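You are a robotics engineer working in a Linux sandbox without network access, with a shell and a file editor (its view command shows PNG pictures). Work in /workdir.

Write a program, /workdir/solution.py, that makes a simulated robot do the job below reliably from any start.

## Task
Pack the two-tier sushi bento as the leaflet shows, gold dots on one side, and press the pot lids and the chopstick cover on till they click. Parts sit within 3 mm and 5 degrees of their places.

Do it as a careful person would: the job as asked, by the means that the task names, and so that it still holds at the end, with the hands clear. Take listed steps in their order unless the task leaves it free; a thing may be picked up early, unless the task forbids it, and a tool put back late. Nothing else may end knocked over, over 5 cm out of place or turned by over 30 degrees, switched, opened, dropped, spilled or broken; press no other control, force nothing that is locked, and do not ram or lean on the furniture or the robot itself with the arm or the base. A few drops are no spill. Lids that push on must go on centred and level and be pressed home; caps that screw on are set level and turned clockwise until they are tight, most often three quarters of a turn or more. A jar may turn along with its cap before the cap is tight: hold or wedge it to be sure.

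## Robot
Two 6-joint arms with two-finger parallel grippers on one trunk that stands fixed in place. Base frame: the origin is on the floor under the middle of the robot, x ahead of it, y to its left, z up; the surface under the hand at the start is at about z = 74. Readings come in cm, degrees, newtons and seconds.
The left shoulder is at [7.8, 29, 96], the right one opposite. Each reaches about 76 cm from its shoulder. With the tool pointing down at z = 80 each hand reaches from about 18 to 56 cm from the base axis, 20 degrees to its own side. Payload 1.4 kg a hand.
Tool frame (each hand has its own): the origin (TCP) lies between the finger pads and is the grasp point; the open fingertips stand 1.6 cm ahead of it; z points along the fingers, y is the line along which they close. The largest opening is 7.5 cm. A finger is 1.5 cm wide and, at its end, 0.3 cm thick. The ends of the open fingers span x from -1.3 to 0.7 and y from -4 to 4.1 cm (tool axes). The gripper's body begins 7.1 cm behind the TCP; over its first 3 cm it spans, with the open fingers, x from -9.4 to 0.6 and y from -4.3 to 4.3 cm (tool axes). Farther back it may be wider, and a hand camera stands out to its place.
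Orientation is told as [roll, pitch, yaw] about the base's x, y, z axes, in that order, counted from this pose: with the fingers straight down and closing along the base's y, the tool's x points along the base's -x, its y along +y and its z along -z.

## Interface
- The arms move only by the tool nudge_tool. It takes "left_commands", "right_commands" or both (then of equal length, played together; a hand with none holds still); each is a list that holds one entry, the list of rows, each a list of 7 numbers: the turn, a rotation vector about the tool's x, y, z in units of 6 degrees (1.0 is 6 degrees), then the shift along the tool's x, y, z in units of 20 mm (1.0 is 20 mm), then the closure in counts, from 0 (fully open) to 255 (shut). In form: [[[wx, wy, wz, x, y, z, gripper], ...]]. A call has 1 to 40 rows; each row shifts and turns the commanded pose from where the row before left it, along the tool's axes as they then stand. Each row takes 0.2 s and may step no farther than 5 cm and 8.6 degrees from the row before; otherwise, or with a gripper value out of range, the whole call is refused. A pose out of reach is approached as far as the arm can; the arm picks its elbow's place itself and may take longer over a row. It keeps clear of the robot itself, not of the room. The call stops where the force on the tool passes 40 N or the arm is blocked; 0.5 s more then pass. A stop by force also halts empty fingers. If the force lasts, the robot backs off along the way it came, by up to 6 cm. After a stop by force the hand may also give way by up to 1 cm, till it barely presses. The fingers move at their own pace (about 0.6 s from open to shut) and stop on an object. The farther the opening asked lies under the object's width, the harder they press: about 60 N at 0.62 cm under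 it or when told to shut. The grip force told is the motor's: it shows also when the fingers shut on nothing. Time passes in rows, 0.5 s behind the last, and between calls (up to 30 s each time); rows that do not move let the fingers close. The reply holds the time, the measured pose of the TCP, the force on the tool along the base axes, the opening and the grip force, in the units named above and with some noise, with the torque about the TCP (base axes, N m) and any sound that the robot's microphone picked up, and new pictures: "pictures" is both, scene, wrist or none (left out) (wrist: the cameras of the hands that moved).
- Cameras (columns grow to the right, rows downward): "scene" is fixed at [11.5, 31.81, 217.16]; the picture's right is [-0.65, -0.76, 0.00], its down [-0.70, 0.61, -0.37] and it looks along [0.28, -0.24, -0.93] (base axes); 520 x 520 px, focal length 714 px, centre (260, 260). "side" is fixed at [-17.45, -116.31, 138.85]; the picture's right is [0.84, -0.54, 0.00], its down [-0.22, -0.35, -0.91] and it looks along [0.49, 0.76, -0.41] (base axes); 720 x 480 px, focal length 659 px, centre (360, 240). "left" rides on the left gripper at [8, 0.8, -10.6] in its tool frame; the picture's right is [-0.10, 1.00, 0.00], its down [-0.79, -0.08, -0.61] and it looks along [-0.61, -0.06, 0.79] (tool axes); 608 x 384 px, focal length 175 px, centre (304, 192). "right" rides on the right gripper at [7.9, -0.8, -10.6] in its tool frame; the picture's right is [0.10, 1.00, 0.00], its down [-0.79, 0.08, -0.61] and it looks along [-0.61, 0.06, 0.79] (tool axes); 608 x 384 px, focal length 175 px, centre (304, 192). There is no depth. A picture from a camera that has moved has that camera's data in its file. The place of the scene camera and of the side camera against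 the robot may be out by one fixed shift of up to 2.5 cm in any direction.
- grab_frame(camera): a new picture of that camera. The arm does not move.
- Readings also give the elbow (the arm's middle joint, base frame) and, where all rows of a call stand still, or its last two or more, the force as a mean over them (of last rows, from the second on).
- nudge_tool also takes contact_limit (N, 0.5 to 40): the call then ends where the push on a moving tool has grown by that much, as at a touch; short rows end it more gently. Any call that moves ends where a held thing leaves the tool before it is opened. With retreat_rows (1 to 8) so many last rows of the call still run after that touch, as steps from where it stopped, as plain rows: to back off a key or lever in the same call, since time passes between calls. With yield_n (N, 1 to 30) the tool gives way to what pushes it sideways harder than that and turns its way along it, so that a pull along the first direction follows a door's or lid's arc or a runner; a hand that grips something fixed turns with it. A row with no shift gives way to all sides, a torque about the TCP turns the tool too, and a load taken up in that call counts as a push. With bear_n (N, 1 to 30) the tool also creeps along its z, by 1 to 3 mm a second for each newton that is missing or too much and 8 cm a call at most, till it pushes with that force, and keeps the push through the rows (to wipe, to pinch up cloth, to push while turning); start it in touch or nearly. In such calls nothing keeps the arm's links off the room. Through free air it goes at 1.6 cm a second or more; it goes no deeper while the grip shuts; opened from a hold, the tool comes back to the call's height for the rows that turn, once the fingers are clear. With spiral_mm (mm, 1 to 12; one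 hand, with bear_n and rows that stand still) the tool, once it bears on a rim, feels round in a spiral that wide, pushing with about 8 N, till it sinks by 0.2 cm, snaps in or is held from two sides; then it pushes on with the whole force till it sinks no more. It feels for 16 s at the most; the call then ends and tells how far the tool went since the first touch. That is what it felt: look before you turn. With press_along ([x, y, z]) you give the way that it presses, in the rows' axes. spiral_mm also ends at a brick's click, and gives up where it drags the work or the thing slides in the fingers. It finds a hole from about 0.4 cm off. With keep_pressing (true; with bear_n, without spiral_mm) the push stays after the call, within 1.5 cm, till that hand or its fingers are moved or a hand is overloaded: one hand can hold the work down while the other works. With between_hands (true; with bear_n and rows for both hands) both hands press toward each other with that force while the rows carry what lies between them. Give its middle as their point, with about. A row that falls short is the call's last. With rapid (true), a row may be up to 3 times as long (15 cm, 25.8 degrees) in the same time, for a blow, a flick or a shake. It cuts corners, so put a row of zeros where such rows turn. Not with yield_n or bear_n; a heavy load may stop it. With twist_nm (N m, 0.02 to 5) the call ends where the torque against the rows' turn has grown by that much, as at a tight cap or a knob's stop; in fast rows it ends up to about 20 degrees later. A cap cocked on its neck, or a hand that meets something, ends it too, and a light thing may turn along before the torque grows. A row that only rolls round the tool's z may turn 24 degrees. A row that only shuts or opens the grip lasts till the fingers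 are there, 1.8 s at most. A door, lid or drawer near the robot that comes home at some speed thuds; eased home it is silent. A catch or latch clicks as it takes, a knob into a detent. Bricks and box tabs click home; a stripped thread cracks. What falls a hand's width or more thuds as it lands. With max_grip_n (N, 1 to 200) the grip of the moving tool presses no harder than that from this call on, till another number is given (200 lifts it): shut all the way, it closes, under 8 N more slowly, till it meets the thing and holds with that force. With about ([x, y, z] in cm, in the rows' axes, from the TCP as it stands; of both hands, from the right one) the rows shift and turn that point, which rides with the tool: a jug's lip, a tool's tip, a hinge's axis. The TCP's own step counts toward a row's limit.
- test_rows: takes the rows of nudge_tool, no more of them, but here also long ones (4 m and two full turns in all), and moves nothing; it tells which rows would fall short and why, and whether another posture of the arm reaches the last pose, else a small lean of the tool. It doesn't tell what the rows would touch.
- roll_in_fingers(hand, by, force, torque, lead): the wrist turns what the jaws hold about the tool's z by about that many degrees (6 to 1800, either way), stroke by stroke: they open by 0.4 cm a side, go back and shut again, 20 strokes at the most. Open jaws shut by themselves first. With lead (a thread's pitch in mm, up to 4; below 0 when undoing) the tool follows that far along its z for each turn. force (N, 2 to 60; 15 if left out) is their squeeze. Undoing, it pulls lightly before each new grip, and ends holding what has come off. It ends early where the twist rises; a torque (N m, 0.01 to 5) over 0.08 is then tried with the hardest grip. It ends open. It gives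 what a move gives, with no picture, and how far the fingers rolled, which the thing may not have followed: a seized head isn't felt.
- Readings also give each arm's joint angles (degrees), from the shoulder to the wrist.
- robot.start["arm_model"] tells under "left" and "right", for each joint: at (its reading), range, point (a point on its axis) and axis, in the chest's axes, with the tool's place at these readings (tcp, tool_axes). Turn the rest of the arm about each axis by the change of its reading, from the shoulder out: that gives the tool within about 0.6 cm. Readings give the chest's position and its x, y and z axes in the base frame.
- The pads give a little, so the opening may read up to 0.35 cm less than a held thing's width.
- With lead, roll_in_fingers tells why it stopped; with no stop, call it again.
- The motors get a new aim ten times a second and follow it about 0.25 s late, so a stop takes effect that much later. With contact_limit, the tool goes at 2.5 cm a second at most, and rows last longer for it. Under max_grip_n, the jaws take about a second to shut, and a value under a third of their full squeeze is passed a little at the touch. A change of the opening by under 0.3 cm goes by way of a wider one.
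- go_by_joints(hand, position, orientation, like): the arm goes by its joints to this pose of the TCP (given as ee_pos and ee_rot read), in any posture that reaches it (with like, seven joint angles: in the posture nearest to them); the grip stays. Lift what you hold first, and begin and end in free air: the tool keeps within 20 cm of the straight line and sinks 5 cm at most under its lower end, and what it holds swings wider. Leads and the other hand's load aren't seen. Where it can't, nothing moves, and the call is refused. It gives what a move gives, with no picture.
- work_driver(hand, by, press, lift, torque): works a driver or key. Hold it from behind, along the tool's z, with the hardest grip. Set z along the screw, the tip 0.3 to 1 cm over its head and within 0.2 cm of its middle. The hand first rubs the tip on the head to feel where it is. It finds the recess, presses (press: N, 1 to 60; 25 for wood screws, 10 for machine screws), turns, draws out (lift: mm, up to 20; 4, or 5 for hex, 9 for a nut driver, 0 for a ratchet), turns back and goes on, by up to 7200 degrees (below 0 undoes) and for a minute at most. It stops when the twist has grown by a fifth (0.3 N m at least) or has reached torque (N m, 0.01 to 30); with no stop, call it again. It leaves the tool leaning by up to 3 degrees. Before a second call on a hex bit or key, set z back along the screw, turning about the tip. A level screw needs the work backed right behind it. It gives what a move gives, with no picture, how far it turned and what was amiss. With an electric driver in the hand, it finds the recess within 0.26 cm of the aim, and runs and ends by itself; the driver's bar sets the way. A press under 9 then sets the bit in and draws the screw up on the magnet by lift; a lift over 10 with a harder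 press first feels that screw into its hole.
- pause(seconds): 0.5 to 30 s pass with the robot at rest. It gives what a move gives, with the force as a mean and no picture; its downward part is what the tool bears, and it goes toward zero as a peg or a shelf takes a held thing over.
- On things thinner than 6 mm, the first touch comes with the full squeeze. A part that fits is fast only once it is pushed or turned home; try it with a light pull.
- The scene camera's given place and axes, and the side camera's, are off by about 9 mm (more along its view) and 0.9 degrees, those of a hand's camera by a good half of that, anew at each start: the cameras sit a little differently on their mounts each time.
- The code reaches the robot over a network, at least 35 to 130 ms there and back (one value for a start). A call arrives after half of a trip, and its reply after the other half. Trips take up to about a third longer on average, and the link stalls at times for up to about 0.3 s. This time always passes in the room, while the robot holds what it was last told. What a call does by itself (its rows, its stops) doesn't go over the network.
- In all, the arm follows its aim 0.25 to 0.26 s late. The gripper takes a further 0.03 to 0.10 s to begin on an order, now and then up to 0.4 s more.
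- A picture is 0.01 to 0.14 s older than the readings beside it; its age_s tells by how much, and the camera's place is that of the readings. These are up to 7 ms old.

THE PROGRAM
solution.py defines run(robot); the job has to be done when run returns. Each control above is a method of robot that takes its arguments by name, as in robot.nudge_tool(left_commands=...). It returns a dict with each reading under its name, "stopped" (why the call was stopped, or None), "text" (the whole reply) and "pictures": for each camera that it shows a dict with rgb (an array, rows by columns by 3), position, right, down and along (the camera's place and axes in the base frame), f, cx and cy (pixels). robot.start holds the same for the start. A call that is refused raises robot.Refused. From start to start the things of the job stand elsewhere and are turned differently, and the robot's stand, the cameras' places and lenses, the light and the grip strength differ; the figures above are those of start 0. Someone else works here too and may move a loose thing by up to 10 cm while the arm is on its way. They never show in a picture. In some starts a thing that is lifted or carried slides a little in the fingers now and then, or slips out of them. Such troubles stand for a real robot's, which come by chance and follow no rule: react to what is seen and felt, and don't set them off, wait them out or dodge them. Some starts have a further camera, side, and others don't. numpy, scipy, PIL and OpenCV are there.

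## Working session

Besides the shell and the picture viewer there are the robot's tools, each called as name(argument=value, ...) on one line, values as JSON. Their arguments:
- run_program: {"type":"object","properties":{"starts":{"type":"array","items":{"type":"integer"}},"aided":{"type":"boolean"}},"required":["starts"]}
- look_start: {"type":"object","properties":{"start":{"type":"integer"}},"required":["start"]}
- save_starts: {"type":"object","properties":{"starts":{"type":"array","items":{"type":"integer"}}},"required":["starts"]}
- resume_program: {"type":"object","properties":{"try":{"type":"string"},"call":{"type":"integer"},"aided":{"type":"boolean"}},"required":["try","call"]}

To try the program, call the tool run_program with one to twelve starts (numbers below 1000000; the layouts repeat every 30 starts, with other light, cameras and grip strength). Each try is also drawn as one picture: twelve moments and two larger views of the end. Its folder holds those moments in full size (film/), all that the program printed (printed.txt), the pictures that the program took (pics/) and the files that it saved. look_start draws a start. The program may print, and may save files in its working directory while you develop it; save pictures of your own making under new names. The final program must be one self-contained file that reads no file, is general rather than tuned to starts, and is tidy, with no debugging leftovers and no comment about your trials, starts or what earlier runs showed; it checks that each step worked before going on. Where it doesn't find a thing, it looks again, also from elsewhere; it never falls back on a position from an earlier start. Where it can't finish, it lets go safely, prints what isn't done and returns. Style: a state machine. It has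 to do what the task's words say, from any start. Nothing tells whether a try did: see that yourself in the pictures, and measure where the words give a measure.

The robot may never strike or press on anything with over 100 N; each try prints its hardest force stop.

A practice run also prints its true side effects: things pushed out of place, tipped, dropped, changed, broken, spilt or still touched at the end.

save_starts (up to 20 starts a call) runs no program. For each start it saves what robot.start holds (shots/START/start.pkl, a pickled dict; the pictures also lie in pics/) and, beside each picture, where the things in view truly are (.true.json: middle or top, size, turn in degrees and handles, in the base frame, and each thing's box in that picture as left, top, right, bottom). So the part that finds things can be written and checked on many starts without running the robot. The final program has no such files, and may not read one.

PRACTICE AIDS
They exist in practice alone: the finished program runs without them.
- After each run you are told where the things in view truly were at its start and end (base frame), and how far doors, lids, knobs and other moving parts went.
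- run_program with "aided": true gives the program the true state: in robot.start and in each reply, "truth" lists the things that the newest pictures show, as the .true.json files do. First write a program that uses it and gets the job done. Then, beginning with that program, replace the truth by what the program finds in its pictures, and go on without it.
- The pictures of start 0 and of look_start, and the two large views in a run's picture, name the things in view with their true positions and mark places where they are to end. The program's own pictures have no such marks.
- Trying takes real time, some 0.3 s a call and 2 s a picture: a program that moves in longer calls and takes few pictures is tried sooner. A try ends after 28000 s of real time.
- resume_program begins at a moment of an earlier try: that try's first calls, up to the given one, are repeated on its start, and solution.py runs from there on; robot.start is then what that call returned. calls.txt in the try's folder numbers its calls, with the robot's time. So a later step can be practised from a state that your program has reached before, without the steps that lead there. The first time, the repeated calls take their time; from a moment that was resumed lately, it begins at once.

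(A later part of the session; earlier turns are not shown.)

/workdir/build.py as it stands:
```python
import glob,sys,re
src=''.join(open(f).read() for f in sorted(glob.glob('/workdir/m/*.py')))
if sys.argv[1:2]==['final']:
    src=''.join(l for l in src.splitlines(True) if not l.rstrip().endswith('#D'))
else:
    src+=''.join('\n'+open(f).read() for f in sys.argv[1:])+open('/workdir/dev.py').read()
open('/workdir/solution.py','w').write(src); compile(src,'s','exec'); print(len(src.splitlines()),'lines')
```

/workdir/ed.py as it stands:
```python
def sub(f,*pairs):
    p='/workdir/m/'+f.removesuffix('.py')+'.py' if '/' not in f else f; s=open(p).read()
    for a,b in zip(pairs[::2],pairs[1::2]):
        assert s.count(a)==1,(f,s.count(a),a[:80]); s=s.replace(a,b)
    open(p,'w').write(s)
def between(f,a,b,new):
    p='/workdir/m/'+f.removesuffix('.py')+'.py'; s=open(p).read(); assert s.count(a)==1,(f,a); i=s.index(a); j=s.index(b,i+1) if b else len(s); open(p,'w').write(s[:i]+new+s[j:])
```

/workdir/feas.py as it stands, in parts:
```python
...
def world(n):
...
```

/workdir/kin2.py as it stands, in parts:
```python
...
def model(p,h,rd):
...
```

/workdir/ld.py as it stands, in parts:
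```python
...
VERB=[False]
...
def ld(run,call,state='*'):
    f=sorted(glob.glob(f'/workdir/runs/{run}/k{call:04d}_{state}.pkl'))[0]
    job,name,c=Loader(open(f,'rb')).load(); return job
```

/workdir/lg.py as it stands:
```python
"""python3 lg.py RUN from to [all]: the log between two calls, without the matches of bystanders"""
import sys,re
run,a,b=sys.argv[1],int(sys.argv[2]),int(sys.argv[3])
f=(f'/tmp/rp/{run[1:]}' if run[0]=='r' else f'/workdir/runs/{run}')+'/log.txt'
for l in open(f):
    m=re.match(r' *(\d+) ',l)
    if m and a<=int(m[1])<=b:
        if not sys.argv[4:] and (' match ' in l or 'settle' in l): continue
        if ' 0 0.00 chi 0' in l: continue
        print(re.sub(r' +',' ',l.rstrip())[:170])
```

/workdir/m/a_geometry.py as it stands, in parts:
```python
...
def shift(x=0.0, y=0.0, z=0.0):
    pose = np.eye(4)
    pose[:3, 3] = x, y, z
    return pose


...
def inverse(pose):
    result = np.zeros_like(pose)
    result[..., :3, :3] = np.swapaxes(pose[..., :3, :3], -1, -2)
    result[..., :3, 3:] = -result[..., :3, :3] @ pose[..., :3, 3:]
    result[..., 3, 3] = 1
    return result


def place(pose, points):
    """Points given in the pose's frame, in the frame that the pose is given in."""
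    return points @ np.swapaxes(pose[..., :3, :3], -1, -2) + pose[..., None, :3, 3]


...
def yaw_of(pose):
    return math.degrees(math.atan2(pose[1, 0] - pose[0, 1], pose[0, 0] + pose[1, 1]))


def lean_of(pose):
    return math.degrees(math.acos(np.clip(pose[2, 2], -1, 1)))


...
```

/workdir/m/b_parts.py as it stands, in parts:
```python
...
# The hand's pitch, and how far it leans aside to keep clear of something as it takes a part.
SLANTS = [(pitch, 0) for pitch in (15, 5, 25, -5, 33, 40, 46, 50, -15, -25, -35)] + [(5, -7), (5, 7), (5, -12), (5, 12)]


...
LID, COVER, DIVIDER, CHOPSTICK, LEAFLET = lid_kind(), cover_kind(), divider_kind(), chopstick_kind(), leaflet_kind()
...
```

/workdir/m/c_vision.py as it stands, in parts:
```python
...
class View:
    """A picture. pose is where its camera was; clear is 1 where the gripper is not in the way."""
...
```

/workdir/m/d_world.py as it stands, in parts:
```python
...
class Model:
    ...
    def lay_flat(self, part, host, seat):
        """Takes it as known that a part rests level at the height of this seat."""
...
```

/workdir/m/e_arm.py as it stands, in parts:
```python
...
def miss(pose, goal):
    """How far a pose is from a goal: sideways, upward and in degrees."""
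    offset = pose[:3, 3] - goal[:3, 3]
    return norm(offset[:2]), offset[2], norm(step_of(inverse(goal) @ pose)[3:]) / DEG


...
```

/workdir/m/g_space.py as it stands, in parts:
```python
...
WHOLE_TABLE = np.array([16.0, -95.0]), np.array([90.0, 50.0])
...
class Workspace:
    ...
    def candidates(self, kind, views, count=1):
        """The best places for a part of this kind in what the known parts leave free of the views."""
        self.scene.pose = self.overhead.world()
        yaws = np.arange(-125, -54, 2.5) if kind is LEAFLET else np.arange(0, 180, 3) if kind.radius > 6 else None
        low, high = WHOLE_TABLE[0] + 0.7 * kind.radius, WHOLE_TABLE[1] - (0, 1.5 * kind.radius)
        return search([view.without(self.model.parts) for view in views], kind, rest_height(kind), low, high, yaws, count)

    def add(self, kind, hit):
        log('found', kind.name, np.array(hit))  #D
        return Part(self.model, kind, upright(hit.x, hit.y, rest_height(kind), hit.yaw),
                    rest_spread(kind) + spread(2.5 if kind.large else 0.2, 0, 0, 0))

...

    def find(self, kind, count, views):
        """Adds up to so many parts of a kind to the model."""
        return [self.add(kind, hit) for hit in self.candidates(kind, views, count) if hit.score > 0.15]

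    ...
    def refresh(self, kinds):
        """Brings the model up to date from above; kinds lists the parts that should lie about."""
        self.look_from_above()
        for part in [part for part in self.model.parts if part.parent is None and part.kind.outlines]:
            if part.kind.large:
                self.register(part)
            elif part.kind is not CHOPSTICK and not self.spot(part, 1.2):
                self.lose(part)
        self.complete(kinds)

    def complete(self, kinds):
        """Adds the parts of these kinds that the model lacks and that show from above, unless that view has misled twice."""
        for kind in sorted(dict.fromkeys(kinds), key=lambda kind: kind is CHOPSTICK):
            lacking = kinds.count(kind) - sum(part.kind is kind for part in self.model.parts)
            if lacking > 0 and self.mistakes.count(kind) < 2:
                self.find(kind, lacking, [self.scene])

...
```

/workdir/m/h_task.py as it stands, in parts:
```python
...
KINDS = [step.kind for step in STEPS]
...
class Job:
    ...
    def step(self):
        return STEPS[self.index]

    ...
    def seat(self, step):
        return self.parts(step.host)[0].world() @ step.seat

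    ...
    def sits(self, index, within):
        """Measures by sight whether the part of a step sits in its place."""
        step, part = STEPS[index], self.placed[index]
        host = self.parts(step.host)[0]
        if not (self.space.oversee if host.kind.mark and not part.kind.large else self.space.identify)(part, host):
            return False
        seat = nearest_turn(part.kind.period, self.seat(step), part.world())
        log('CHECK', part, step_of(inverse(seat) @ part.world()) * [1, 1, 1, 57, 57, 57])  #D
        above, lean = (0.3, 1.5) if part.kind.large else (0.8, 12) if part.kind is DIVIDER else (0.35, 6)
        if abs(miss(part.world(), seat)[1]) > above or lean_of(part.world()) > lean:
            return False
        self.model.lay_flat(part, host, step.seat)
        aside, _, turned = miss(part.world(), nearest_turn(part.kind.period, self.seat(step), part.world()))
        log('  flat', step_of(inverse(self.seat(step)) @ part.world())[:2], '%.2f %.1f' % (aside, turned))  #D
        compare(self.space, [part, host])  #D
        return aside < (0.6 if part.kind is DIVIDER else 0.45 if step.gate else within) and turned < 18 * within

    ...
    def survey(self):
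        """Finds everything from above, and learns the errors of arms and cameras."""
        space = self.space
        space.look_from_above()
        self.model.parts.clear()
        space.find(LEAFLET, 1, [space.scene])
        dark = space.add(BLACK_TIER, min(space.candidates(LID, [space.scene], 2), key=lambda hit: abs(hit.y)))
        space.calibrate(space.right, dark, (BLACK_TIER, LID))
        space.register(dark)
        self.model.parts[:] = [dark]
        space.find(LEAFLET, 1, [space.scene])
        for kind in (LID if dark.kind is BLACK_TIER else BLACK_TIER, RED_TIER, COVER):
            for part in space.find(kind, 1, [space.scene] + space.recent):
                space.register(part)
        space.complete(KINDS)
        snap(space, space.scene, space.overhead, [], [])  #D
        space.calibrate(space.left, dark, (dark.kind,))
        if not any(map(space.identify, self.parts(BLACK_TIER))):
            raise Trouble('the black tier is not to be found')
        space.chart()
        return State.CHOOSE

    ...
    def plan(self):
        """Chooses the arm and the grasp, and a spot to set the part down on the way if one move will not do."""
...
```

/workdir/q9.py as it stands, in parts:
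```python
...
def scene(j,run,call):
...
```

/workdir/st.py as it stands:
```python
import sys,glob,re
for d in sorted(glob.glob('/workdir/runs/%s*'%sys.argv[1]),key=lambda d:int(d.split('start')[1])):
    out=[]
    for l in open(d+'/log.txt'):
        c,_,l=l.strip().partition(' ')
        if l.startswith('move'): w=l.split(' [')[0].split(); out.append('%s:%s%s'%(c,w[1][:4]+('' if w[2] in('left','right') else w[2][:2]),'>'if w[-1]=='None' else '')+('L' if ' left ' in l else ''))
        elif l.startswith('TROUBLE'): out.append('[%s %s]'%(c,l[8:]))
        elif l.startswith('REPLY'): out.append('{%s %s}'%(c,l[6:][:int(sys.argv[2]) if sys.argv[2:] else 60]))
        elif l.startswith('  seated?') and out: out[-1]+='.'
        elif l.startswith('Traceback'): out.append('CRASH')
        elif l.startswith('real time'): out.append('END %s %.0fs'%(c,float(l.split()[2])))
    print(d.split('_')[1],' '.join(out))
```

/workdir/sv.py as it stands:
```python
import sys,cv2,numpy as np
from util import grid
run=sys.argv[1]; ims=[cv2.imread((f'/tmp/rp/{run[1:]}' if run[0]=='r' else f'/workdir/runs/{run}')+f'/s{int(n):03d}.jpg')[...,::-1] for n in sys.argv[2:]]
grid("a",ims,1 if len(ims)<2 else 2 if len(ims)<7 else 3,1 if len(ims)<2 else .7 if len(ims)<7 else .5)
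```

```bash
cd /workdir && export OMP_NUM_THREADS=1 && cat > /tmp/e1.py <<'EOF'
from ed import *
sub('h_task', '''        self.model.lay_flat(part, host, step.seat)
        aside, _, turned = miss(''', '''        self.model.lay_flat(part, host, step.seat)
        if part.kind is DIVIDER:
            part.pose = part.pose @ shift((inverse(part.world()) @ self.seat(step))[0, 3])
        aside, _, turned = miss(''',
'''        return aside < (0.6 if part.kind is DIVIDER else 0.45 if step.gate else within) and turned < 18 * within''',
'''        return aside < (0.45 if step.gate else within) and turned < 18 * within''',
'''        """Measures by sight whether the part of a step sits in its place."""''',
'''        """Measures by sight whether the part of a step sits in its place. Lengthwise, the walls see to that for a divider."""''',
'''        space.complete(KINDS)
''', '''        space.complete(KINDS, space.scene)
        space.complete(KINDS, View(self.robot.start['pictures']['scene'], space.overhead_gain, space.overhead.world()), 0.35)
''')
sub('g_space', '''        low, high = WHOLE_TABLE[0] + 0.7 * kind.radius, WHOLE_TABLE[1] - (0, 1.5 * kind.radius)''',
'''        low, high = WHOLE_TABLE[0] + min(0.7 * kind.radius, kind.plan[:, 1].max() + 2), WHOLE_TABLE[1] - (0, 1.5 * kind.radius)''',
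'''    def find(self, kind, count, views):
        """Adds up to so many parts of a kind to the model."""
        return [self.add(kind, hit) for hit in self.candidates(kind, views, count) if hit.score > 0.15]''',
'''    def find(self, kind, count, views, least=0.15):
        """Adds up to so many parts of a kind to the model."""
        return [self.add(kind, hit) for hit in self.candidates(kind, views, count) if hit.score > least]''',
'''        self.complete(kinds)

    def complete(self, kinds):''', '''        self.complete(kinds, self.scene)

    def complete(self, kinds, view, least=0.15):''',
'''                self.find(kind, lacking, [self.scene])''', '''                self.find(kind, lacking, [view], least)''')
sub('b_parts', '''SLANTS = [(pitch, 0) for pitch in (15, 5, 25, -5, 33, 40, 46, 50, -15, -25, -35)] + [(5, -7), (5, 7), (5, -12), (5, 12)]''',
'''SLANTS = [(pitch, 0) for pitch in (15, 5, 25, -5, 33, 40, 46, 50, -15, -25, -35)]
SLANTS += [(pitch, side * lean) for pitch, lean in ((5, 7), (5, 12), (25, 7), (40, 7)) for side in (-1, 1)]''')
EOF
PYTHONPATH=. python /tmp/e1.py && python build.py && cat ld.py q9.py && ls runs/031_start27/*.pkl | tail -20
```

```text
2548 lines
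"""load(run, checkpoint) -> job, with the present code"""
import sys,pickle,glob
src=''.join(open(f).read() for f in sorted(glob.glob('/workdir/m/*.py')))+open('/workdir/dev.py').read()
exec(compile(src,'all','exec'))
def log(*a):
    if VERB[0]: print(*a)
VERB=[False]
def snap(*a): pass
DEV['robot']=None
def ld(run,call,state='*'):
    f=sorted(glob.glob(f'/workdir/runs/{run}/k{call:04d}_{state}.pkl'))[0]
    job,name,c=Loader(open(f,'rb')).load(); return job
from ld import *
import lib
def scene(j,run,call):
    import json
    from PIL import Image
    L=pickle.load(open(f'/workdir/runs/{run}/replies.pkl','rb')); F=sorted(glob.glob(f'/workdir/runs/{run}/pics/*_scene.png'),key=lambda f:int(os.path.basename(f).split('_')[0])); k=0
    for n,a,o in L:
        if 'scene' in o['pictures']:
            if o['call']<=call: pic=dict(o['pictures']['scene'],rgb=np.array(Image.open(F[k]))[...,:3])
            k+=1
    j.space.scene=View(pic,j.space.overhead_gain,j.space.overhead.world()); j.space.look_from_above=lambda:None
if __name__=='__main__':
  for run,call,kind in (('026_start13',48,CHILLI_POT),('026_start13',73,MAKI['cabbage']),('026_start1',83,MAKI['carrot']),('026_start18',78,ROLL)):
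    j=ld(run,call); scene(j,run,call); sp=j.space; far=lambda p:min(math.dist(p.world()[:2,3],a.foot) for a in sp.arms); p=max(j.parts(kind),key=far); a=sp.nearest_arm(p.world()[:3,3])
    print(run,p,p.world()[:3,3],far(p),'stand',a.tool.parent.world()[:3,3],a.tool.errors[:6])
    for x in (2.2,1.8,1.3,1,.7):
        t=sp.drag_pose(a,p,(upright(*p.world()[:3,3],a.bearing(p.world()[:3,3]))@shift(x,0,p.kind.height+.3))[:3,3]); print('  ',x,t is not None and a.tool.angles_for(t))
    try:
        t0=time.time(); T=sp.drag_plan(a,p); print('   plan',len(T),((T[0]@shift(z=1.6))-p.world())[:3,3],(T[-1]-T[0])[:3,3],time.time()-t0)
    except Trouble as e: print(e)
runs/031_start27/k0253_CARRY.pkl
runs/031_start27/k0255_SET_DOWN.pkl
runs/031_start27/k0289_RELEASE.pkl
runs/031_start27/k0294_CHECK.pkl
runs/031_start27/k0296_CHOOSE.pkl
runs/031_start27/k0296_SEARCH.pkl
runs/031_start27/k0323_APPROACH.pkl
runs/031_start27/k0323_PLAN.pkl
runs/031_start27/k0347_RECOVER.pkl
runs/031_start27/k0352_CHOOSE.pkl
runs/031_start27/k0352_SEARCH.pkl
runs/031_start27/k0383_PLAN.pkl
runs/031_start27/k0385_DRAW_NEARER.pkl
runs/031_start27/k0385_RECOVER.pkl
runs/031_start27/k0386_CHOOSE.pkl
runs/031_start27/k0386_SEARCH.pkl
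runs/031_start27/k0411_APPROACH.pkl
runs/031_start27/k0411_PLAN.pkl
runs/031_start27/k0415_FINISH.pkl
runs/031_start27/replies.pkl
```

```bash
cd /workdir && export OMP_NUM_THREADS=1 && python st.py 031_start27 && python lg.py 031_start27 323 347 | head -40 && cat > /tmp/t1.py <<'EOF'
from q9 import *
for call in (323,383,411):
    j=ld('031_start27',call,'PLAN'); scene(j,'031_start27',call); VERB[0]=True
    print(j.part, j.part.world()[:3,3], yaw_of(j.part.world()), lean_of(j.part.world()))
    t=time.time(); print(j.plan(), time.time()-t)
EOF
PYTHONPATH=. python /tmp/t1.py
```

```text
start27 75:divi. 171:diviL. 236:redti. 323:divi [347 the divider is not where it was] [385 the divider is out of reach] 411:divi [415 the divider is not where it was] END 418 548s
 323 snap 88 ['divider'] [True]
 323 TRUTH divider [ 0.84 -6.8 0.05] yaw 0.4 lean 0.3/0
 323 STATE PLAN 20 divider real 405
 323 move divider right 10.6 red tier [ -4.39 0. 2.86 0. -39.79 0. ]
 323 STATE APPROACH 20 divider real 405
 323 route 0.3 0 0
 324 swing left 25 [ 0.25 -24.49 64.52 80.58 -0.31 -0.13] lead [-0.05 -0.03 0.1 ]
 324 route 0.3 0 0
 326 swing right 44 [65.58 21.58 87.28 36.43 20.39 27.3 ] lead [-0.1 0.31 0.21]
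 327 snap 89 ['divider'] [True]
 327 TRUTH divider [ 0.84 -6.86 0.05] yaw 0.6 lean 0.9/0
 329 descend 12.83 aside 0.07 held 0.05 0.03 [0.9, 0.3, 0.1]
 330 descend 12.23 aside 0.13 held 0.12 0.01 [0.6, -0.2, 1.8]
 331 descend 11.73 aside 0.08 held 0.07 0.10 [0.5, 0.6, 1.6]
 332 descend 11.12 aside 0.03 held 0.10 0.09 [-0.4, -0.1, -0.1]
 333 descend 10.37 aside 0.07 held 0.08 -0.16 [-0.6, -0.8, 0.6]
 334 descend 9.88 aside 0.07 held 0.07 0.11 [0.5, 0.3, -0.8]
 335 descend 9.22 aside 0.05 held 0.02 0.05 [-0.3, -0.6, 1.2]
 336 descend 8.63 aside 0.07 held 0.06 0.01 [0.7, 0.1, -0.3]
 337 descend 8.02 aside 0.08 held 0.07 -0.00 [-0.8, -0.1, 0.2]
 338 descend 7.47 aside 0.05 held 0.02 0.04 [0.3, 0.4, -0.6]
 339 descend 6.79 aside 0.02 held 0.02 -0.07 [0.0, -0.2, -0.1]
 340 descend 6.18 aside 0.01 held 0.01 -0.01 [-0.6, 0.4, 0.0]
 341 descend 5.55 aside 0.08 held 0.09 -0.04 [0.6, 1.0, 0.0]
 342 descend 4.92 aside 0.11 held 0.10 -0.03 [0.0, -0.2, 0.6]
 343 descend 4.29 aside 0.12 held 0.14 -0.03 [1.1, 1.5, 0.5]
 344 descend 3.82 aside 0.12 held 0.12 0.13 [-0.3, -0.3, -0.1]
 345 descend 3.24 aside 0.08 held 0.18 0.15 [-0.7, -0.1, -0.1]
 346 descend 2.62 aside 0.11 held 0.11 -0.17 [-0.5, 0.3, 0.1]
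 347 snap 90 ['divider'] [False]
 347 TRUTH divider [ 0.84 -6.86 0.05] yaw 0.6 lean 0.9/0
 347 TROUBLE the divider is not where it was
 347 STATE RECOVER 20 divider real 423Traceback (most recent call last):
  File "/tmp/t1.py", line 1, in <module>
    from q9 import *
  File "/workdir/q9.py", line 1, in <module>
    from ld import *
  File "/workdir/ld.py", line 4, in <module>
    exec(compile(src,'all','exec'))
    ~~~~^^^^^^^^^^^^^^^^^^^^^^^^^^^
  File "all", line 18, in <module>
ModuleNotFoundError: No module named 'cv2'
```

```bash
cd /workdir && export OMP_NUM_THREADS=1 && echo $PYTHONPATH && PYTHONPATH=.:$PYTHONPATH python /tmp/t1.py; python sv.py 031_start27 88 89 90
```

```text
divider [20.25 17.81 74.4 ] 99.4366121281526 0.3456727044055426
move divider right 9.7 red tier [ -4.25   0.     2.94   0.   -24.87   0.  ]
State.APPROACH 0.22488737106323242
divider [19.32 24.5  74.42] 99.09769075434706 1.0292961230865867
move divider right 15.8 red tier [ -2.39   0.     2.86   0.   -39.79   0.  ]
State.APPROACH 0.17424702644348145
divider [20.25 18.66 74.41] 99.33063323848806 1.2903166660637027
move divider right 13.2 red tier [ -4.25   0.     2.94   0.   -24.87   0.  ]
State.APPROACH 0.19143366813659668
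```

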